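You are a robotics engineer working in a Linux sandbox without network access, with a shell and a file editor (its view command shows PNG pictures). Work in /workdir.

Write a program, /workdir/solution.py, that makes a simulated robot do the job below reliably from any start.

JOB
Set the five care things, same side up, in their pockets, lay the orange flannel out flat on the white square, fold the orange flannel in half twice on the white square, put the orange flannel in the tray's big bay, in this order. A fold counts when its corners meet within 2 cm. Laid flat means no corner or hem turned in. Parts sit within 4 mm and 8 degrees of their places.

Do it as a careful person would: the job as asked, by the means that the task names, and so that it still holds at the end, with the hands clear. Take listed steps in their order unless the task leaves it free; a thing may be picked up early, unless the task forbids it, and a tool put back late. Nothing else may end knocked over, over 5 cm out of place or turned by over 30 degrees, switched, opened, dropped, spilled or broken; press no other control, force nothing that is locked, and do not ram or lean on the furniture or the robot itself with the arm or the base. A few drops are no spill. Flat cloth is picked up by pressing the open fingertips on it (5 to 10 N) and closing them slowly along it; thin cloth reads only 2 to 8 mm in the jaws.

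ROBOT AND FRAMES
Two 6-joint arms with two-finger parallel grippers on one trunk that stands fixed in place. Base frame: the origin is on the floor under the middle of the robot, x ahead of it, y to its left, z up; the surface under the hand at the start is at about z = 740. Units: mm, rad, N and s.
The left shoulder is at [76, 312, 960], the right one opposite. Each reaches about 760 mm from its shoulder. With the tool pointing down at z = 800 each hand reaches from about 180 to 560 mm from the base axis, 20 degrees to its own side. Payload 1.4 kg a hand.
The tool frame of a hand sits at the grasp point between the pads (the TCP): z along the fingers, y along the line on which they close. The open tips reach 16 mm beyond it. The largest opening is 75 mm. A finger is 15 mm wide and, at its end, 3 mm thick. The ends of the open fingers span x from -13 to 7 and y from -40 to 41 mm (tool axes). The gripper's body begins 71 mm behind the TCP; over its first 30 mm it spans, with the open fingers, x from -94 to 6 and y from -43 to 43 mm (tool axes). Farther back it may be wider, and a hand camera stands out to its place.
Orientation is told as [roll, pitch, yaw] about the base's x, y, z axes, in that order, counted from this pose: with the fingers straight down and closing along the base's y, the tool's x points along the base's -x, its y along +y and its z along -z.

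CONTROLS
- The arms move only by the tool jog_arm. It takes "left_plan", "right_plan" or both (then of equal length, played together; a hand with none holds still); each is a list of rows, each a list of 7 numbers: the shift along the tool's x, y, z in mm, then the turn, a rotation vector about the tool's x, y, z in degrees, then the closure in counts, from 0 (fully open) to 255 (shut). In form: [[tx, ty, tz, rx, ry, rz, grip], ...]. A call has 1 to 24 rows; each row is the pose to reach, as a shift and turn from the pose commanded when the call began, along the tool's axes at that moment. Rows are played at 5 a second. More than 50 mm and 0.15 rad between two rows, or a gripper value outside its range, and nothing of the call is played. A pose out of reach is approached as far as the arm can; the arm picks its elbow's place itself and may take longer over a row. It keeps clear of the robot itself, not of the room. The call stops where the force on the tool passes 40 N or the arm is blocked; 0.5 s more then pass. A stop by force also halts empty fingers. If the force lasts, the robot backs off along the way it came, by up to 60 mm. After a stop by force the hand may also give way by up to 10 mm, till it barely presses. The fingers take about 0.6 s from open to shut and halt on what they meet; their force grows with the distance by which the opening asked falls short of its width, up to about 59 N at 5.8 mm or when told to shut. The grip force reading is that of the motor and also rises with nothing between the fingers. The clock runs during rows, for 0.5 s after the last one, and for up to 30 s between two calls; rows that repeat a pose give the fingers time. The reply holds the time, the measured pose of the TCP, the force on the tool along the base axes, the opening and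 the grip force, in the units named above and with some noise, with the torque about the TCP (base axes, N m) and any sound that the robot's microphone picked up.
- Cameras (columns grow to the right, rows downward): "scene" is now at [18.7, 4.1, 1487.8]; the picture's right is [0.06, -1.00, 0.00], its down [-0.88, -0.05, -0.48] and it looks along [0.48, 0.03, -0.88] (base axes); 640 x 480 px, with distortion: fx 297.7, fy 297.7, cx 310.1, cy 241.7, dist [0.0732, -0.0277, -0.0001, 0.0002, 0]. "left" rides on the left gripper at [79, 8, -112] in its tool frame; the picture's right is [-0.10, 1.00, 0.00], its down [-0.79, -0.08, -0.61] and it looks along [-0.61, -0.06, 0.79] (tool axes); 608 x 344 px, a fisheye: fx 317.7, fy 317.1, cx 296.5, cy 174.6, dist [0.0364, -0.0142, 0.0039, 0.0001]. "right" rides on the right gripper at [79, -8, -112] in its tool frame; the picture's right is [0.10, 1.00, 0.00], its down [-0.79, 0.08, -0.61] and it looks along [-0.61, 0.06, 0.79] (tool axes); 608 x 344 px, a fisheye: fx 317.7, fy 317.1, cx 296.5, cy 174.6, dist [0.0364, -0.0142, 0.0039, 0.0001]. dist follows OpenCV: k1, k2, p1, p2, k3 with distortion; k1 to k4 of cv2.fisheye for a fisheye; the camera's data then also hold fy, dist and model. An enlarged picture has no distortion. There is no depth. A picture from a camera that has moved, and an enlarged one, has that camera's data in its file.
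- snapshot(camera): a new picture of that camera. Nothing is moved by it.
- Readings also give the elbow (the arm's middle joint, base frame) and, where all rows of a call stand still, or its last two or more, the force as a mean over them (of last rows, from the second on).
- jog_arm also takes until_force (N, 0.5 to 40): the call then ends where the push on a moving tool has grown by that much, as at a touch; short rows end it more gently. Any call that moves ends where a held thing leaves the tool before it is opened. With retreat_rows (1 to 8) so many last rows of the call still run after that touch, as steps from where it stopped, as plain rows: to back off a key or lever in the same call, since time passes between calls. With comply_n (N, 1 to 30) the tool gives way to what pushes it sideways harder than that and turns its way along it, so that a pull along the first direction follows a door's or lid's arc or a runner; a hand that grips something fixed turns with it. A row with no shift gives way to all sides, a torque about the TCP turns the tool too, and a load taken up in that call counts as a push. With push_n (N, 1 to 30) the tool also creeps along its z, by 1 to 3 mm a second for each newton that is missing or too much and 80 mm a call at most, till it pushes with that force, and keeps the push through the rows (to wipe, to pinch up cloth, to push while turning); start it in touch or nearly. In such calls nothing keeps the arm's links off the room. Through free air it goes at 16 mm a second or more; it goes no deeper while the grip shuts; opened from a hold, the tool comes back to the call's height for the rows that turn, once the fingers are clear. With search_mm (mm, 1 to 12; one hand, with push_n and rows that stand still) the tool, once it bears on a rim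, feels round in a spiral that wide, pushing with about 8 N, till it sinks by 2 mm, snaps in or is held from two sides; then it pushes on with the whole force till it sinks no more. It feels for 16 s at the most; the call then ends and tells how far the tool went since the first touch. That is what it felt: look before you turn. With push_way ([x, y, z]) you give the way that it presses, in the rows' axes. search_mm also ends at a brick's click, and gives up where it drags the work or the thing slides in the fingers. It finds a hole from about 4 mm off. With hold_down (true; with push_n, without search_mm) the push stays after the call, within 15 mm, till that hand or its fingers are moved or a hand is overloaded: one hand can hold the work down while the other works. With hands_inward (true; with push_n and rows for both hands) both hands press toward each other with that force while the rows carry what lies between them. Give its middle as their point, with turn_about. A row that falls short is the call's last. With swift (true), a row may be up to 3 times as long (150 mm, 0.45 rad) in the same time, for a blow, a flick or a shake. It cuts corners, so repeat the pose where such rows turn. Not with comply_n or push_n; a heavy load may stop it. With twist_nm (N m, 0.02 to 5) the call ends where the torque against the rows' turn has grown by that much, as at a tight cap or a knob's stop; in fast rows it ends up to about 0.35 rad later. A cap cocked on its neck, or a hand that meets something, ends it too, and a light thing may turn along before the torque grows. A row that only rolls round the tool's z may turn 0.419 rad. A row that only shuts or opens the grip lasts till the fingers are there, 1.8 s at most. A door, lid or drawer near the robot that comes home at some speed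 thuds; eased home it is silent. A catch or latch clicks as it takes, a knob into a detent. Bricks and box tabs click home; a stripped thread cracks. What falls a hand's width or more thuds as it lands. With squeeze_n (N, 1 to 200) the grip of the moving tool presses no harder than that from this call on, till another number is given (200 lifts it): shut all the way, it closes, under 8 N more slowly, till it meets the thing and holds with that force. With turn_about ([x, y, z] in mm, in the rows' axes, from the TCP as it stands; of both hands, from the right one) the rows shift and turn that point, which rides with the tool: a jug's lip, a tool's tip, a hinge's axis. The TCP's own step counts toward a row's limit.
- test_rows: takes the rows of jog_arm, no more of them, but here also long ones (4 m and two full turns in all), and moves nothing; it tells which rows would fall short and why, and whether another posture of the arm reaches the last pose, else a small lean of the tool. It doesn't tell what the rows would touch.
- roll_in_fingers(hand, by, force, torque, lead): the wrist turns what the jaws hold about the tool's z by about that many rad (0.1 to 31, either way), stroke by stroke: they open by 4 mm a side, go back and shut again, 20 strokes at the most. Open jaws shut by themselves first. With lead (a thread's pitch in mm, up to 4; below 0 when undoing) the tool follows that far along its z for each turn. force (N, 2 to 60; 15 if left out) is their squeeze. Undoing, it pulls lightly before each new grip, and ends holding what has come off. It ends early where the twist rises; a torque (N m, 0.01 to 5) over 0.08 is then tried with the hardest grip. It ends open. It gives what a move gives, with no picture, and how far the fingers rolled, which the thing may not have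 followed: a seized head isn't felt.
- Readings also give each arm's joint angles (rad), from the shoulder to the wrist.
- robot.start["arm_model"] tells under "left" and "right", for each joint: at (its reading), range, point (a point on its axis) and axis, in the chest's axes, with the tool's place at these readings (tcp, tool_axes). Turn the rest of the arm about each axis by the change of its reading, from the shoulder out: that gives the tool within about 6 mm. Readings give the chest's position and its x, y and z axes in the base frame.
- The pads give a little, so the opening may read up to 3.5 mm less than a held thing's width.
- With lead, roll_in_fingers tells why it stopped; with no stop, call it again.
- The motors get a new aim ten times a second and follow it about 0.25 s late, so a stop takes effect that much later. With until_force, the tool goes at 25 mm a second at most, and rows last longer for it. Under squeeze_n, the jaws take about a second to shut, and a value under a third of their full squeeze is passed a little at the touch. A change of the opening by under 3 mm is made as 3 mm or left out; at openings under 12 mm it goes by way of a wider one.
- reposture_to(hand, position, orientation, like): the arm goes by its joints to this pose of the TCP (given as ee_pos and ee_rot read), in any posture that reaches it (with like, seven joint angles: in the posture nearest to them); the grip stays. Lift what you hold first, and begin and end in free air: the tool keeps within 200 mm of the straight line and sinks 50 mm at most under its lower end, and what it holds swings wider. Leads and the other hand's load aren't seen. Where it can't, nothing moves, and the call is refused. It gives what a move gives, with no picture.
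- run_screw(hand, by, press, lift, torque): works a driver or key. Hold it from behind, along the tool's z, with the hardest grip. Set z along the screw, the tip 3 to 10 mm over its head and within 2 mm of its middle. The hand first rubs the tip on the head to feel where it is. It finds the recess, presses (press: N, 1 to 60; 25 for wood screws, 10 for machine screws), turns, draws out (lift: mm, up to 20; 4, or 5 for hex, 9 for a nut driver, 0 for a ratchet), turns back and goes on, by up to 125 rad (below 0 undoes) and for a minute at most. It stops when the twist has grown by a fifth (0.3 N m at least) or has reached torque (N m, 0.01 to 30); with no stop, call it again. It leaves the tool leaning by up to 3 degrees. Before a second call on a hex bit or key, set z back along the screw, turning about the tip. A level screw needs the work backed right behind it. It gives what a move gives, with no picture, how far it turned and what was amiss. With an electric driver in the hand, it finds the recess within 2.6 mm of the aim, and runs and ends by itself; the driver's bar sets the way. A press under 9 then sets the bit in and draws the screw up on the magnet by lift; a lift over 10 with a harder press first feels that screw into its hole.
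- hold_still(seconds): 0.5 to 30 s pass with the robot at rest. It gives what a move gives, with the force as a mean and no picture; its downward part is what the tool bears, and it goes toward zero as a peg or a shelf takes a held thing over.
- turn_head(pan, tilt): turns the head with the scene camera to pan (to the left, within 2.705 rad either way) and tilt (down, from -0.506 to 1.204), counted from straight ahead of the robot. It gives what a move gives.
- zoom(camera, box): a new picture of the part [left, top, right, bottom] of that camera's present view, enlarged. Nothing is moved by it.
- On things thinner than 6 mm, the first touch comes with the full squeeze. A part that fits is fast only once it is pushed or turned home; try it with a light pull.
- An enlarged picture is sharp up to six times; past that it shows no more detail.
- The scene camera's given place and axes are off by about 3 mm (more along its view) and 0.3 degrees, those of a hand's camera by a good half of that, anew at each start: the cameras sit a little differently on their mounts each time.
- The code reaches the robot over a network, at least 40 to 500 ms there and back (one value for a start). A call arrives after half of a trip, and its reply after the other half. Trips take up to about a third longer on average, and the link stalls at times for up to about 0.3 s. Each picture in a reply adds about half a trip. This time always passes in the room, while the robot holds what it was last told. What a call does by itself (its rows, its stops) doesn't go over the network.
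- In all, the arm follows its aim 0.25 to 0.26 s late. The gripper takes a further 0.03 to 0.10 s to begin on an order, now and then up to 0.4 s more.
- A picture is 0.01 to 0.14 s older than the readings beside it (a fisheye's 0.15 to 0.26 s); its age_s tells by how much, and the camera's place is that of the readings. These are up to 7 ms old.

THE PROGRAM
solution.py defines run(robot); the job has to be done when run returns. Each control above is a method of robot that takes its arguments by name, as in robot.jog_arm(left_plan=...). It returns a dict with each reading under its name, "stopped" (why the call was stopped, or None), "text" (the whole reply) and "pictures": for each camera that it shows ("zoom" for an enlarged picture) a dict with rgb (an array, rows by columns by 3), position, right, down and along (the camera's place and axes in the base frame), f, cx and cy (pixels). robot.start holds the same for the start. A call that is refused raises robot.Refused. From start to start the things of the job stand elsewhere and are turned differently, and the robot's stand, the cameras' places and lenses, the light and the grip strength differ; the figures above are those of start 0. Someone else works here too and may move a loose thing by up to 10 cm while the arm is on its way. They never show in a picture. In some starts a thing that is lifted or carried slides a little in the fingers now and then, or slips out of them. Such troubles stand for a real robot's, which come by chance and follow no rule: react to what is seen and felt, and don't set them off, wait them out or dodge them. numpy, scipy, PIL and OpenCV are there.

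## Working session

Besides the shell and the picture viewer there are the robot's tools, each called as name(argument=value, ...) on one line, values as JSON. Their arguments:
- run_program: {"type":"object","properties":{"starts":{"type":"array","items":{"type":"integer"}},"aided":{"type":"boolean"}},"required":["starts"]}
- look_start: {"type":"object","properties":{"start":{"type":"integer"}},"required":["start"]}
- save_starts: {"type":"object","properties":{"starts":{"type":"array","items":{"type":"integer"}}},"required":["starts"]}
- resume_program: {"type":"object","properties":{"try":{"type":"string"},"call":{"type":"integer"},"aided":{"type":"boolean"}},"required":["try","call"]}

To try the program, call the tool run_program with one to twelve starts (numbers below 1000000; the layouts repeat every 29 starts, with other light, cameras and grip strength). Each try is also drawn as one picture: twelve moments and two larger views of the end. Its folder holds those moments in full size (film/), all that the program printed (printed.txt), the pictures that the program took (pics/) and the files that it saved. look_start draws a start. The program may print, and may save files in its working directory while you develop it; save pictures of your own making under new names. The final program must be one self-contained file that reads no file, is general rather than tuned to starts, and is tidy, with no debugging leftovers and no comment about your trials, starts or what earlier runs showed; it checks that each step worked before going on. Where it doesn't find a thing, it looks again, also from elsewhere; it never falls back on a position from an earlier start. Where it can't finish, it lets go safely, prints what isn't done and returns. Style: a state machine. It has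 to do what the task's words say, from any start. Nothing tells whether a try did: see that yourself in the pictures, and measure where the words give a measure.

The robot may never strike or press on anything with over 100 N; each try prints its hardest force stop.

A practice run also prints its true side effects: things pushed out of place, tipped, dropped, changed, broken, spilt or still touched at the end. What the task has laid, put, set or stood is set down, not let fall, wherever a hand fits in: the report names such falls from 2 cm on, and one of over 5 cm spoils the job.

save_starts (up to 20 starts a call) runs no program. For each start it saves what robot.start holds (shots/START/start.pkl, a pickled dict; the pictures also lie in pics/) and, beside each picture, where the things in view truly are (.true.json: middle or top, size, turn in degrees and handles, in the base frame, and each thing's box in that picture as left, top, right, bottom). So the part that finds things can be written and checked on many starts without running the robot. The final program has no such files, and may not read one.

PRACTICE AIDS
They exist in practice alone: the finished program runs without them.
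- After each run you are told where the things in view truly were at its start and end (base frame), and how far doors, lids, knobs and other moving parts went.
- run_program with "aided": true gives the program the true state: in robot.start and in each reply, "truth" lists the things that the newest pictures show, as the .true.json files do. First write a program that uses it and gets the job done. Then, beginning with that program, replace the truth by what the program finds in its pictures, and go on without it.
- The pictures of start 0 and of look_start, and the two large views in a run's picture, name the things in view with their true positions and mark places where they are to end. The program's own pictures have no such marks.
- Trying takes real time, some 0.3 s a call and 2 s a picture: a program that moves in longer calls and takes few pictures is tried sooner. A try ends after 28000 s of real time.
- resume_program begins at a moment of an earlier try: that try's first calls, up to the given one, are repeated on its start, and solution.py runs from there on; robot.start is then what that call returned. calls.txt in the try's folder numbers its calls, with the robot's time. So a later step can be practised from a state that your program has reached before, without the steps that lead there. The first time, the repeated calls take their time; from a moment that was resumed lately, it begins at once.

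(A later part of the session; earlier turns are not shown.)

View /workdir/v/a.png

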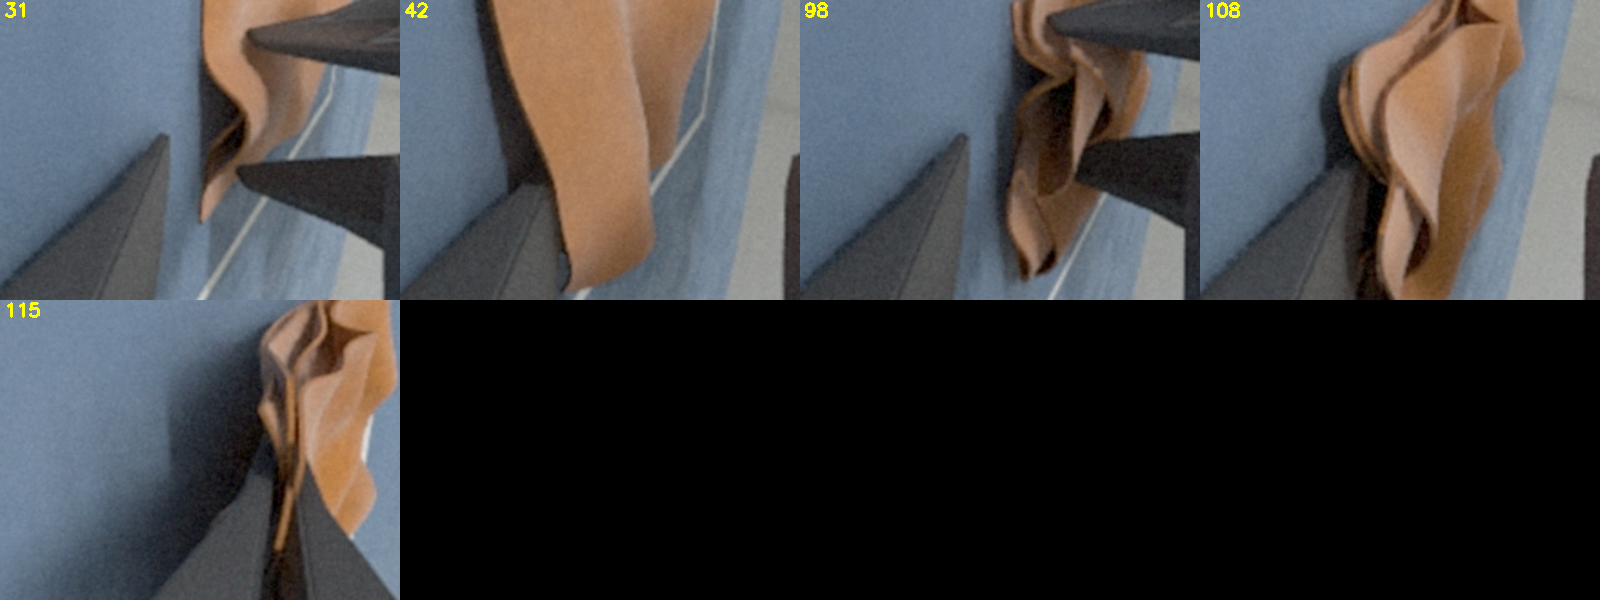

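View /workdir/v/b.png

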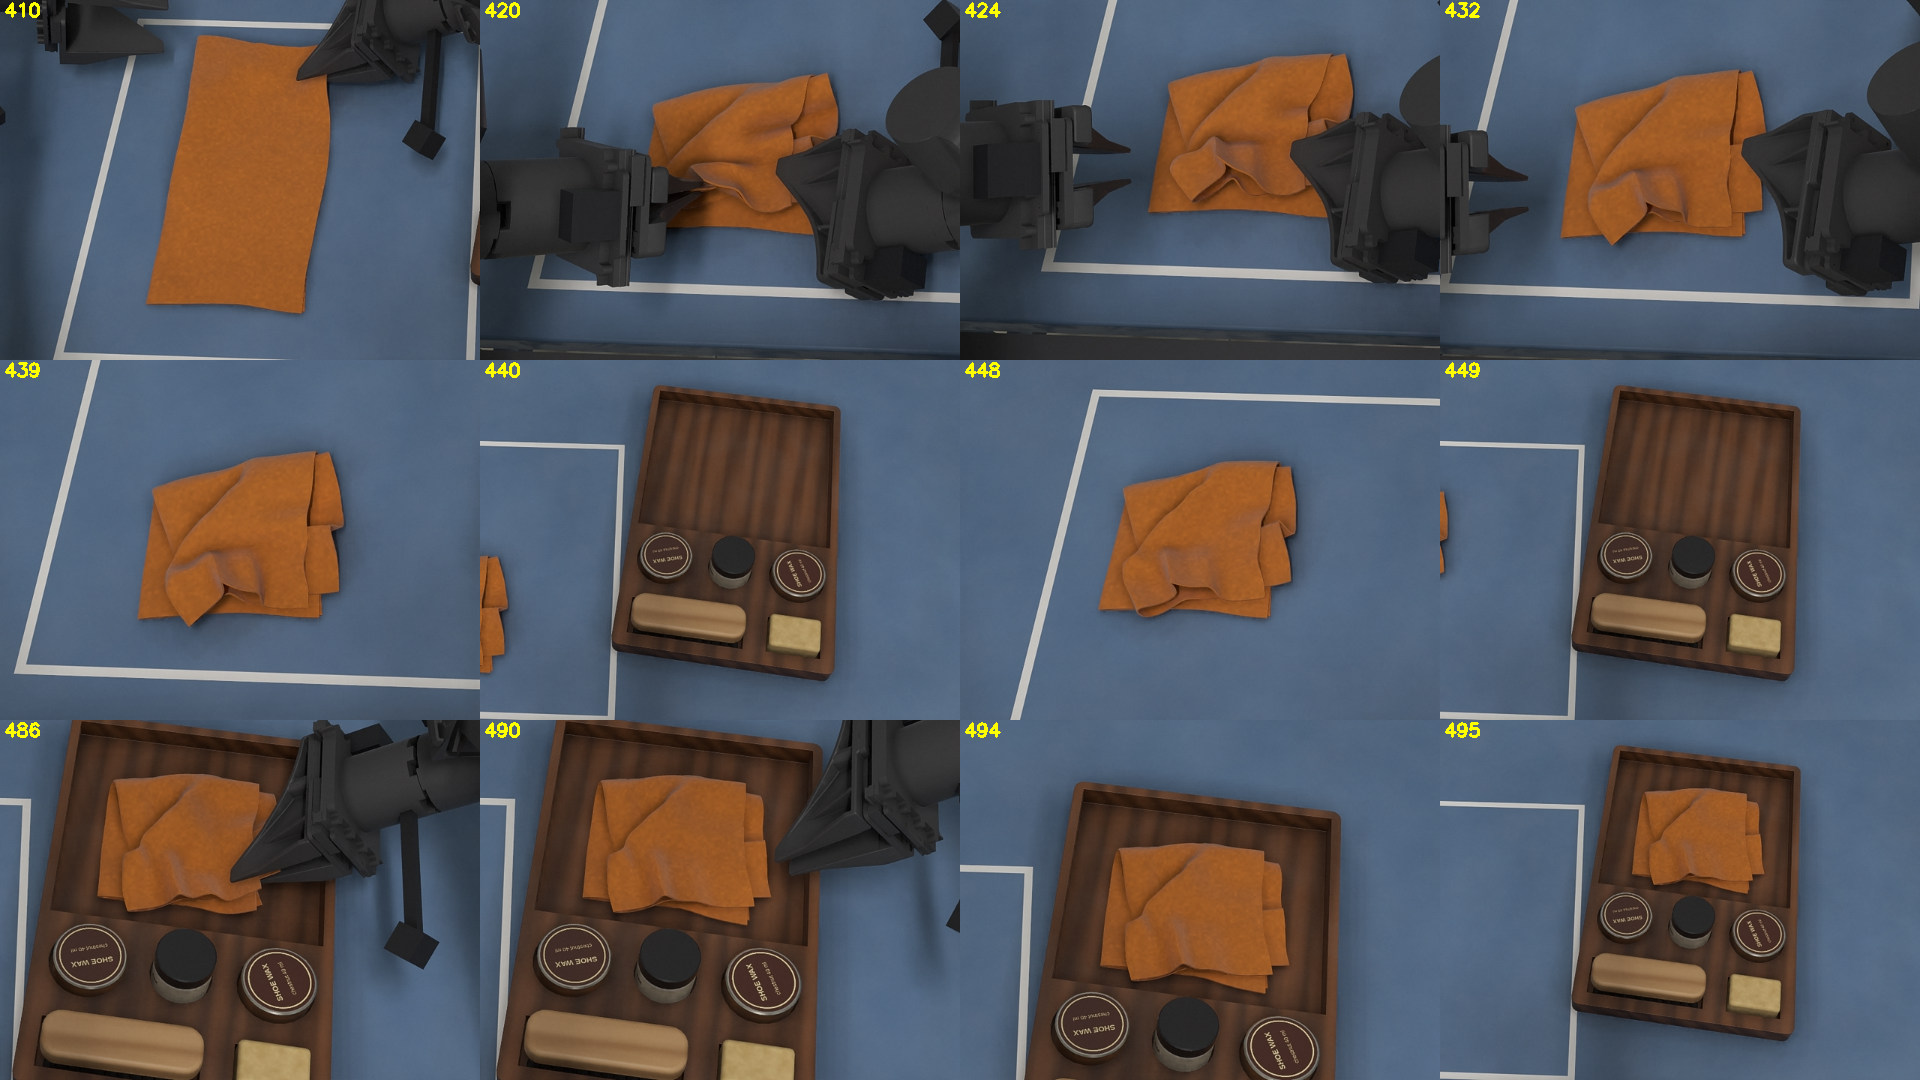

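```bash
cd /workdir && wc -l src/*.py && cat src/n_second.py
```

```text
   119 src/a_geom.py
    79 src/b_kin.py
   174 src/c_edges.py
   122 src/d_shapes.py
   309 src/e_arm.py
   200 src/f_scene.py
   372 src/g_plan.py
   123 src/h_survey.py
   174 src/i_hands.py
   213 src/j_porter.py
   103 src/k_flannel.py
   165 src/l_scoop.py
   280 src/m_folder.py
   273 src/n_second.py
   211 src/z_main.py
  2917 total
class HemWork(ClothWork):
    """Clamps hems that lie on each other at the flannel's right side, near a corner.

    GAPS: the openings through which the left hand gathers them, BACK from their edge; STEP: how much lower its outer
    finger is held, to bear hard enough to take the lowest layer along; LEAD: how much farther out that finger is told
    to go as it lets the hems out again; FLAP and BITE: how far from the corner and how deep the hems are clamped;
    ARCH: the height at which a finger gets under them; LEAST: the jaws' reading that shows all of them to be caught."""

    GAPS, BACK, STEP, LEAD, FLAP, BITE, ARCH, LEAST = (68, 49, 42), 25.0, 2.0, 5.0, 20.0, 28.0, 6.0, 2.15

    def hem(self, flannel, corner):
        """The point of the flannel's right edge at which it is clamped near this corner."""
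        outward = unit(flannel.along * Flannel.CORNERS[corner, 0])
        return flannel.reach_from(flannel.corners[corner] - outward * self.FLAP, -across(flannel.along))

    def straddle(self, edge, way, outward, inset):
        """Set the left hand's open fingertips on the flannel, the outer one so far inside its edge."""
        arm, point = self.left, edge - outward * (inset + self.GAPS[0] / 2)
        tool = nudged(fingertips(point, 0, angle_of(-way), 0.65), [0, 0, 0, *(across(outward) * self.STEP / self.GAPS[0])], point)
        arm.grip = counts(self.GAPS[0])
        self.hands.travel({arm: shifted(tool, UP * 30)}, 4)
        self.hands.sight(arm, arm.picture(), rough=True)
        self.hands.press({arm: tool}, 3)

    def bear_down(self, way, force):
        """Press the left hand's fingertips down, and a little along the way, since they lean against it."""
        arm = self.left
        for give in (0.15, 0.2, 0.25, 0.3, 0.35):
            note('borne', arm.force, arm.torque)  #D
            if arm.force[2] > force - 4:
                break
            arm.play([shifted(arm.aim, (way * 0.9 - UP) * give * (force - arm.force[2]))] * 2)

    def gather(self, gap, outward, lead=0.0):
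        """Close or open the left hand's fingers by the outer one alone, which keeps its height and takes the flannel
        along. lead: how much farther out the hand is told to go, for the play in its joints."""
        arm = self.left
        for _ in range(3):
            gaps, tip = np.linspace(arm.opening, gap, 6)[[1, 2, 3, 4, 5, 5]], apply(arm.aim, TIP)
            moves = [[*(outward * (lead + (g - arm.opening) / 2)), *(across(outward) * self.STEP * (1 / g - 1 / arm.opening))] for g in gaps]
            stopped = arm.play([nudged(arm.aim, move, tip) for move in moves], [counts(g) for g in gaps])
            note('gathered', arm.opening, arm.tip, arm.force, stopped)  #D
            if not stopped or abs(arm.opening - gap) < 3:
                break

    def clamp_hems(self, flannel, corner, tries):
        """The left hand gathers the hems into an arch, the right one slides a finger in, and the left one lets the
        arch out again. The right one then slides along toward the corner and shuts."""
        left, way = self.left, across(flannel.along)
        hem, outward, corner = self.hem(flannel, corner), unit(flannel.along * Flannel.CORNERS[corner, 0]), flannel.corners[corner]
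        scoop = Scoop.find(self.table, self.right, hem, way)
        if scoop is None:
            raise Trouble("the flannel is out of reach")
        self.straddle(flannel.reach_from(hem + way * self.BACK, outward), way, outward, (10, 14, 7)[tries % 3])
        force, needed = min(27, 18 + 3 * tries), self.ARCH * (1 if tries < 2 else 0.85)
        for gap in self.GAPS[1:]:
            self.bear_down(way, force)
            self.gather(gap, outward)
            hem = level(left.tip) - way * self.BACK
            if gap == self.GAPS[1]:
                scoop.touch_down(self.hands, hem + across(way) * 6 - scoop.way * 20)
            door, height = scoop.opening_in(hem + outward * 2.5, way, gap / 2 - 8.5)
            if height > needed:
                door = scoop.enter(door, 11)
                break
        self.bear_down(way, force)
        self.gather(self.GAPS[0] - 8, outward, self.LEAD)
        if height > needed:
            scoop.slide(door + scoop.way * self.BITE)
        self.hands.lift_off([left], 25)
        self.hands.back_off(left, 55)
        if height <= needed:
            raise Trouble("the flannel's hems did not rise")
        scoop.slide(level(scoop.tip) + outward * max(0.0, (corner - scoop.tip) @ outward - self.FLAP) + way * 2)
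        if scoop.bite() < 14:
            scoop.slide(level(scoop.tip) + way * 10)
        if not scoop.clamp(self.LEAST * (1 if tries < 4 else 0.85)):
            raise Trouble("the flannel's hems were not caught")
        return scoop


class SecondFold(HemWork):
    """Clamps both far corners of the doubled flannel and turns that end over, like a page, onto the near end."""

    def best_places(self):
        """Places on the square for the doubled flannel, first those at which the hands have most room."""
        middle = self.table.square[:3, 3]
        places = [level([np.clip(392, middle[0] - 35, middle[0] + 35), middle[1] + aside]) for aside in range(85, -50, -10)]

        def awkwardness(place):
            hems = max(Scoop.awkwardness(self.table, self.right, place + [108, aside, 0], toward(math.pi / 2)) for aside in (-58, -72))
            crease = Scoop.awkwardness(self.table, self.left, place + [115, 70, 0], toward(-math.pi / 2))
            return hems + crease / 2 + abs(place[1] - 125) / 800

        return sorted(places, key=awkwardness)

    def lies_ready(self, flannel, spare):
        """Whether it lies lengthwise, with room for the right hand at its hems."""
        corners = flannel.corners
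        length = corners[1:3].mean(0) - corners[[0, 3]].mean(0)
        return (np.linalg.norm(length) > flannel.SIDE - 16 - spare and abs(angle_of(length)) < 0.13 + spare / 100
                and np.linalg.norm(flannel.middle - self.best_places()[0]) < 25 + spare
                and Scoop.find(self.table, self.right, self.hem(flannel, 1), across(flannel.along)) is not None)

    def turn_strip(self, flannel):
        """Draw both ends round and apart till it lies lengthwise, with the hems toward the right hand."""
        corners = flannel.corners
        length = max(corners[2:].mean(0) - corners[:2].mean(0), corners[1:3].mean(0) - corners[[0, 3]].mean(0), key=np.linalg.norm)
        holds = flannel.middle + np.outer([1, -1], length / 2 - unit(length) * 26)
        self.swing(holds, flannel.middle, self.best_places(), -angle_of(length) * 1.07,
                   2 + max(0.0, flannel.SIDE - np.linalg.norm(length)) / 2)

    def crease_scoop(self, flannel, along):
        """The point of the crease at which the left hand is to clamp it, and a scoop for that."""
        crease = flannel.reach_from(flannel.corners[2] - along * self.FLAP, across(along))
        scoop = Scoop.find(self.table, self.left, crease, -across(along))
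        if scoop is None:
            raise Trouble("the flannel's crease is out of reach")
        return crease, scoop

    def clamp_crease(self, flannel, along):
        """The left hand clamps the crease near the far corner. Gives the scoop, and the flannel as it lay before."""
        for depth in (18, 24, 30):
            crease, scoop = self.crease_scoop(flannel, along)
            self.left.grip = counts(scoop.GAPE)
            self.hands.travel({self.left: scoop.pose(crease - scoop.way * 30, 30, opening=scoop.GAPE)}, 1, 45)
            flannel = self.look()
            crease, scoop = self.crease_scoop(flannel, along)
            scoop.touch_down(self.hands, crease - scoop.way * 18)
            scoop.slide(crease + scoop.way * depth)
            if scoop.clamp(1.0):
                return scoop, flannel
            self.let_go(self.left)
        raise Trouble("the flannel's crease was not caught")

    def page(self, scoop, start, end, last_height):
        """The poses in which a clamp goes over in an arch and turns upside down, as far as the arm allows."""
        arm, radius, tools = scoop.arm, np.linalg.norm(end - start) / 2, []
        options = sorted(itertools.product(np.arange(0, 0.6, 0.05), np.arange(0, 1.4, 0.1), (0, 0.1, -0.1, 0.2, -0.2, 0.3, -0.3)),
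                         key=lambda option: np.sum((np.array(option) * [2, 1, 2.5]) ** 2))
        for angle in np.arange(1, 13) / 12 * math.pi:
            reach = radius * (1 - 0.1 * abs(math.sin(2 * angle))) - 6 * math.sin(angle)
            point = (start + end) / 2 - unit(end - start) * reach * math.cos(angle)
            height = 3 + (last_height - 3) * angle / math.pi + reach * math.sin(angle)
            for steeper, less, turn in options:
                tool = scoop.rolled(point, height, 0.52 - 0.3 * math.sin(angle) + steeper, arm.sign * (angle - less), turn)
                lowest = apply(tool, hand_points(5, 46))[:, 2].min() - TABLE - scoop.floor
                if lowest > min(height - 6, 14) and hand_is_clear(self.table, arm, tool, 20, 19):
                    tools.append(tool)
                    if angle > 3 or abs(angle - 1.57) < 0.1: note('page', arm.side, steeper, less, turn)  #D
                    break
            else:
                raise Trouble("the flannel is out of reach")
        return tools

    def fold(self, flannel, tries):
        corners, along = flannel.corners, flannel.along
        way, width = across(along), np.linalg.norm(corners[3] - corners[0])
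        hems = self.clamp_hems(flannel, 1, tries)
        crease, flannel = self.clamp_crease(flannel, along)
        hidden = corners[1] + flannel.corners[0] - corners[0]
        flaps = [(hidden - hems.tip) @ along + 3, (flannel.corners[2] - crease.tip) @ along + 1]
        slack = width - self.BITE - 16 - (crease.tip - hems.tip) @ way
        self.left.move(crease.pose(level(crease.tip) + way * np.clip(slack, 0, 20), 4), step=6, rest=2)
        scoops = [hems, crease]
        starts = [level(scoop.tip) for scoop in scoops]
        note('flaps', width, slack, np.array(flaps), 'true', ((truly() - starts[0]) @ np.array([along, way]).T).round())  #D
        ends = [near + along * flap + way * depth for near, flap, depth in zip(flannel.corners[[0, 3]], flaps, (self.BITE - 4, -16))]
        ends[1] = ends[0] + unit(ends[1] - ends[0]) * (np.linalg.norm(starts[1] - starts[0]) - 1)
        pages = list(map(self.page, scoops, starts, ends, (5, 13)))
        stations = [{self.right: first, self.left: second} for first, second in zip(*pages)]
        home = {arm: arm.tool for arm in stations[0]}
        try:
            self.carry(stations[:3], 14, 3)
        except Trouble:
            self.hands.together({arm: [station[arm] for station in (stations[1], stations[0], home)] for arm in home}, 14, 2)
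            raise
        self.carry(stations[3:], 14, 2)
        if FILM: snap(corners[[0, 3]].mean(0) + along * 50, 120)  #D
        self.let_go(self.left)
        self.make_up_lag(self.right, stations[-1][self.right])
        self.let_go(self.right)


class Stower(HemWork):
    """Takes the folded flannel by its corners with the right hand, and lays it in the tray's bay."""

    LEAD, BITE, ARCH, LEAST = 2.0, 25.0, 5.2, 3.55
    LIFT = ((8, 0, 40, 0.6), (35, 0, 90, 0.8), (60, 0, 140, 1.0), (60, 0, 190, 1.0))
    TOW = np.array([(72, 0, 190, 1.0), (72, 0, 150, 1.0), (62, 0, 122, 1.0), (38, 4, 96, 0.9), (10, 14, 66, 0.8),
                    (-17, 28, 38, 0.7), (-31, 37, 19, 0.7), (-37, 42, 11, 0.7)])

    @classmethod
    def tows(cls, table, arm, margin):
        """The ways to lay the hanging flannel in the bay, each as its awkwardness and its poses."""
        for turn, share, quarter in itertools.product((0, 0.15, -0.15, 0.3, -0.3), (1, 0.6), (0, 1, -1)):
            scoop = Scoop(arm, wrap(yaw_of(table.tray), math.pi / 2) + quarter * math.pi / 2 + turn)
            tools = scoop.track(table, level(apply(table.tray, BAY_CENTRE)), cls.TOW * [1, share, 1, 1], margin)
            if tools:
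                dips = np.arcsin([-tool[2, 2] for tool in tools])
                yield np.abs(dips - cls.TOW[:, 3]).sum() + 3 * abs(turn) - share, tools

    @classmethod
    def reaches_bay(cls, table, arm, spare=12.0):
        """Whether the bay will be in reach, with some spare, when all things sit in their pockets."""
        full = copy.copy(table)
        full.tray = shifted(table.tray, toward(arm.bearing(table.tray[:3, 3])) * spare)
        full.things = [Thing(kind, full.pocket_pose(pocket), pocket) for kind in KINDS for pocket in kind.pockets]
        return any(cls.tows(full, arm, 11))

    def way_in(self):
        """The poses that lay the flannel in the bay best."""
        tows = list(self.tows(self.table, self.right, 11)) or list(self.tows(self.table, self.right, 5))
        if not tows:
            raise Trouble("the bay is out of reach")
        note('tow', min(tows, key=lambda tow: tow[0])[0], len(tows))  #D
        return min(tows, key=lambda tow: tow[0])[1]

    def awkwardness(self, hem, along):
        """How hard it is for the right hand to take the flannel up by its hems at this place."""
        scoop = Scoop.find(self.table, self.right, hem, across(along))
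        liftable = scoop and scoop.track(self.table, hem + scoop.way * 22, self.LIFT, 11)
        return Scoop.awkwardness(self.table, self.right, hem, across(along)) if liftable else math.inf

    def lies_ready(self, flannel, spare):
        return self.awkwardness(self.hem(flannel, 0), flannel.along) < 0.49 + spare

    def draw_near(self, flannel):
        """Draw the flannel under the open left hand to where the right hand has room at its side."""
        middle, turn = flannel.middle, -flannel.turn
        places = sorted((level([x, y]) for x in range(345, 440, 15) for y in range(90, 241, 30)), key=lambda place: np.linalg.norm(place - middle) / 2000
                        + max(self.awkwardness(place + [x, -70, 0], toward(0)) for x in (-55, -30)))
        spins = ([fingertips(middle + (place - middle) * s, 0, flannel.turn + yaw + turn * s) for s in np.linspace(0, 1, 5)]
                 for place in places for yaw in (math.pi / 4, -math.pi / 4))
        spin = next((tools for tools in spins if all(hand_is_clear(self.table, self.left, tool, 75) for tool in tools)), None)
        if spin is None:
            raise Trouble("the flannel is out of reach")
        self.left.grip = counts(75)
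        self.draw_along({self.left: spin}, 8)

    def stow(self, flannel, tries):
        tow = self.way_in()
        scoop = self.clamp_hems(flannel, 0, tries)
        self.hands.park(self.left)
        lift = scoop.track(self.table, level(scoop.tip), self.LIFT, 5)
        if lift is None:
            raise Trouble("the flannel is out of reach")
        self.carry([{self.right: lift[0]}], 10, 3)
        if scoop.leaves_layer():
            raise Trouble("a layer of the flannel was missed")
        self.carry([{self.right: tool} for tool in lift[1:]], 16, 1)
        self.carry([{self.right: tow[0]}], 22, 4)
        self.carry([{self.right: tool} for tool in tow[1:4]], 12, 1)
        self.carry([{self.right: tool} for tool in tow[4:]], 12, 2)
        self.make_up_lag(self.right, tow[-1])
        note('towed', self.right.tip - apply(tow[-1], TIP), self.right.force)  #D
        if FILM: snap(self.right.tip, 140)  #D
        self.let_go(self.right)

    def out_of_bay(self, flannel):
        """The shift that would bring all of the flannel inside the bay's walls."""
        points = apply(inverse(self.table.tray), flannel.view.on_plane(flannel.pixels, TABLE + BAY_FLOOR + 8)) - BAY_CENTRE
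        beyond = np.maximum(np.array([points.max(0), -points.min(0)])[:, :2] - np.array(BAY_SIZE) / 2, 0)
        return self.table.tray[:3, :2] @ (beyond[1] - beyond[0])

    def nudge(self, flannel, shift):
        """Draw the flannel a little farther into the bay, by its leading side."""
        start = flannel.middle + unit(shift) * 25
        drag = self.stroke(self.right, start, start + shift + unit(shift) * 10)
        if drag is None:
            raise Trouble("the flannel is out of reach")
        drag.tool = shifted(drag.tool, UP * (BAY_FLOOR + 8))
        self.hands.draw([drag], 7)
```

```bash
cd /workdir && cat src/z_main.py && cat dev/c4.py && cat dev/mk.sh dev/n.sh
```

```text
class Stuck(Exception):
    """The job can't be finished."""


class Job:
    """The state machine. Each state is a method that gives the next state, or None at the end."""

    STEPS = ("set the care things in their pockets", "lay the flannel out flat", "fold the flannel once",
             "fold the flannel again", "put the flannel in the bay", "put the tray back")
    VIEWS = ((0.0, 1.1), (0.25, 1.0), (-0.25, 1.0), (0.0, 0.9), (0.1, 1.15), (-0.1, 1.05))

    def __init__(self, robot):
        self.link = Link(robot)
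        self.head, self.hands = Head(self.link), Hands(self.link, None)
        self.table = self.survey = self.step = self.flannel = self.tray_before = None
        self.done, self.counts, self.drawn, self.retry = 0, collections.Counter(), np.zeros(3), self.find
        self.trims = {"left": -2.5, "right": -0.5}

    def count(self, what, limit, complaint):
        """Count one more try at something; gives the number of earlier ones."""
        self.counts[what] += 1
        if self.counts[what] > limit:
            raise Stuck(complaint)
        return self.counts[what] - 1

    def run(self, state=None):
        state = state or self.find
        while state:
            note('STATE', state.__name__, self.link.last['time_s'])  #D
            stage(self, state)  #D
            try:
                state = state()
            except (Trouble, self.link.robot.Refused) as trouble:
                note('TROUBLE', trouble)  #D
                print(f"Trouble: {trouble}.")
                state = self.look_elsewhere if isinstance(trouble, Missing) else self.recover
            except Stuck as reason:
                note('STUCK', reason)  #D
                print(f"Not done: {'; '.join(self.STEPS[self.done:])} ({reason}).")
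                state = self.stop

    def recover(self):
        """Let go of the flannel after trouble, and take up the work from a new look."""
        self.count("trouble", 25, "there was too much trouble")
        if self.table:
            ClothWork(self.hands, self.head).give_up()
        return self.retry

    def stop(self):
        with contextlib.suppress(Trouble, self.link.robot.Refused):
            if self.table:
                ClothWork(self.hands, self.head).give_up()
            self.hands.park()

    def look_elsewhere(self):
        """Turn the head another way, for something that is not to be seen."""
        self.recover()
        view = self.VIEWS[self.count("view", len(self.VIEWS), "something is not to be found")]
        self.hands.park()
        self.head.turn(*view, self.table and self.table.square)
        return self.retry

    def find(self):
        """Find the tray and the square, and let the arms learn their errors."""
        self.hands.park()
        self.table = self.hands.table = Table(*self.head.find_fixtures())
        self.survey = Survey(self.head, self.table)
        self.survey.all()
        for arm in self.hands.arms:
            self.hands.calibrate(arm)
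        self.retry = self.look
        return self.plan

    def look(self):
        self.hands.park()
        self.survey.all()
        if self.tray_before is not None:
            self.drawn += self.table.tray[:3, 3] - self.tray_before[:3, 3]
            self.tray_before = None
        return self.plan

    def plan(self):
        """Choose the next move with the care things or the tray."""
        self.count("plan", 36, "the care things do not get into their pockets")
        planner, right = Planner(self.table, self.hands.arms), self.hands.right
        things = sorted((thing for thing in self.table.things if not thing.pocket), key=lambda thing: KINDS.index(thing.kind.upright))
        if not things and len(self.table.things) < sum(len(kind.pockets) for kind in KINDS):
            raise Missing("a care thing is not to be seen")
        self.step = None
        if self.table.bay_empty and not Stower.reaches_bay(self.table, right):
            self.step = planner.draw_tray(lambda after: Stower.reaches_bay(after.table, right, 25))
        elif not things and (not self.table.bay_empty or Stower.reaches_bay(planner.with_tray_moved(-self.drawn).table, right, 25)):
            self.step = planner.tray_back(-self.drawn)
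        self.step = self.step or planner.next_step(things)
        if self.step:
            self.hands.park(*[arm for arm in self.hands.arms if arm is not self.step.arm])
            return self.carry if isinstance(self.step, Leg) else self.drag
        if things:
            self.count("no way", 2, "a care thing is out of reach")
            return self.look
        self.done = max(self.done, 1)
        return self.examine if self.table.bay_empty else self.finish

    def carry(self):
        leg = self.step
        note('LEG', leg.thing.kind.name, leg.arm.side, leg.grasps[0].tilt, leg.grasps[0].across, leg.pocket, leg.thing.T[:2, 3], leg.goal[:2, 3], leg.cost)  #D
        porter = Porter(self.hands, leg)
        try:
            porter.run()
        except Trouble as trouble:
            note('TROUBLE', trouble)  #D
            print(f"Trouble: {trouble}.")
            if porter.hold is None:
                self.table.mishaps.append((porter.origin[:2, 3], leg.headings[0]))
            porter.give_up()
        return self.look

    def drag(self):
        drag, table = self.step, self.table
        note('DRAG', drag.thing and drag.thing.kind.name, drag.on_top, drag.arm.side, drag.tool[:3, 3], drag.tool[:3, 2], drag.shift, drag.outcome[:2, 3])  #D
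        if drag.thing:
            table.mishaps.append((drag.thing.T[:2, 3], None))
            drag.thing.sure = False
        else:
            self.tray_before = table.tray
        if drag.on_top:
            self.hands.draw([drag], 5)
        else:
            self.hands.shove(drag)
        if drag.thing:
            drag.thing.T = drag.outcome
        else:
            table.move_tray(drag.outcome)
        return self.look

    def examine(self):
        """Look at the flannel, check by its shape how far it has got, and choose the next step."""
        self.retry = self.examine
        self.hands.park()
        flannel = self.flannel = ClothWork(self.hands, self.head).look()
        if self.done >= 4 and self.table.on_tray(flannel.middle):
            return self.check_bay
        if self.done >= 3 and flannel.is_folded(2):
            self.done = 4
            return self.stow
        if self.done >= 2 and flannel.is_folded(1):
            self.done = 3
            return self.fold_again
        if self.done >= 3 and flannel.area < 0.7 * flannel.SIDE ** 2:
            self.done = 2
            raise Stuck("the folds have come out of shape")
        self.done = 1
        return self.spread

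    def spread(self):
        spare = 8 * (self.count("spread", 20, "the flannel does not come to lie flat") >= 4)
        spreader = Spreader(self.hands, self.head)
        if not spreader.on_its_place(self.flannel, spare):
            spreader.draw_to_place(self.flannel)
        elif not self.flannel.is_flat(8):
            spreader.stretch(self.flannel)
        else:
            self.done = 2
            return self.fold_once
        return self.examine

    def fold_once(self):
        tries = self.count("fold", 8, "the flannel is not pinched up evenly")
        FirstFold(self.hands, self.head).fold(self.flannel, (40, 44, 37, 48)[tries % 4], 11 + tries, self.trims)
        return self.examine

    def fold_again(self):
        folder = SecondFold(self.hands, self.head)
        if folder.lies_ready(self.flannel, 6 * self.counts["turn"]):
            folder.fold(self.flannel, self.count("fold again", 8, "the flannel's corners are not caught"))
        else:
            self.count("turn", 6, "the flannel can't be turned")
            folder.turn_strip(self.flannel)
        return self.examine

    def stow(self):
        self.survey.tray()
        stower = Stower(self.hands, self.head)
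        if stower.lies_ready(self.flannel, 0.08 * self.counts["draw"]):
            stower.stow(self.flannel, self.count("stow", 7, "the folded flannel is not caught"))
        else:
            self.count("draw", 4, "the folded flannel can't be drawn within reach")
            stower.draw_near(self.flannel)
        return self.examine

    def check_bay(self):
        """Check that the flannel lies within the bay's walls; then have a last look at everything."""
        self.survey.tray()
        stower = Stower(self.hands, self.head)
        shift = stower.out_of_bay(self.flannel)
        note('out of bay', shift)  #D
        if np.linalg.norm(shift) > 6:
            self.count("nudge", 3, "the flannel sticks out of the bay")
            stower.nudge(self.flannel, shift)
            return self.examine
        self.done, self.table.bay_empty, self.retry = 5, False, self.look
        return self.look

    def finish(self):
        if np.linalg.norm(self.drawn) > 45:
            raise Stuck("no hand gets at the tray")
        print("The job is done.")


def run(robot):
    Job(robot).run()
@guarded
def run(robot):
    j=job_at(robot,'163_start164/ck_fold_again.pkl'); STOP.append('look'); SEEN.add('fold_again'); FILM.append(1)
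    count=j.count
    def limited(what,limit,complaint): return count(what,{'stow':2,'fold again':2}.get(what,limit),complaint)
    j.count=limited; SEEN.add('stow')
    j.run(j.examine)
#!/bin/bash
cd /workdir; (for f in src/[a-y]_*.py; do cat $f; echo; echo; done; for f in "$@"; do cat $f; echo; done) > solution.py
python3 -m py_compile solution.py
#!/bin/bash
for r in "$@"; do sed -E 's/np.float64\(([-0-9]+\.[0-9][0-9]?)[0-9]*\)/\1/g; s/array//g; s/([0-9]\.[0-9][0-9])[0-9]+/\1/g' /workdir/runs/${r}_*/notes.txt | cut -c1-220; done
```

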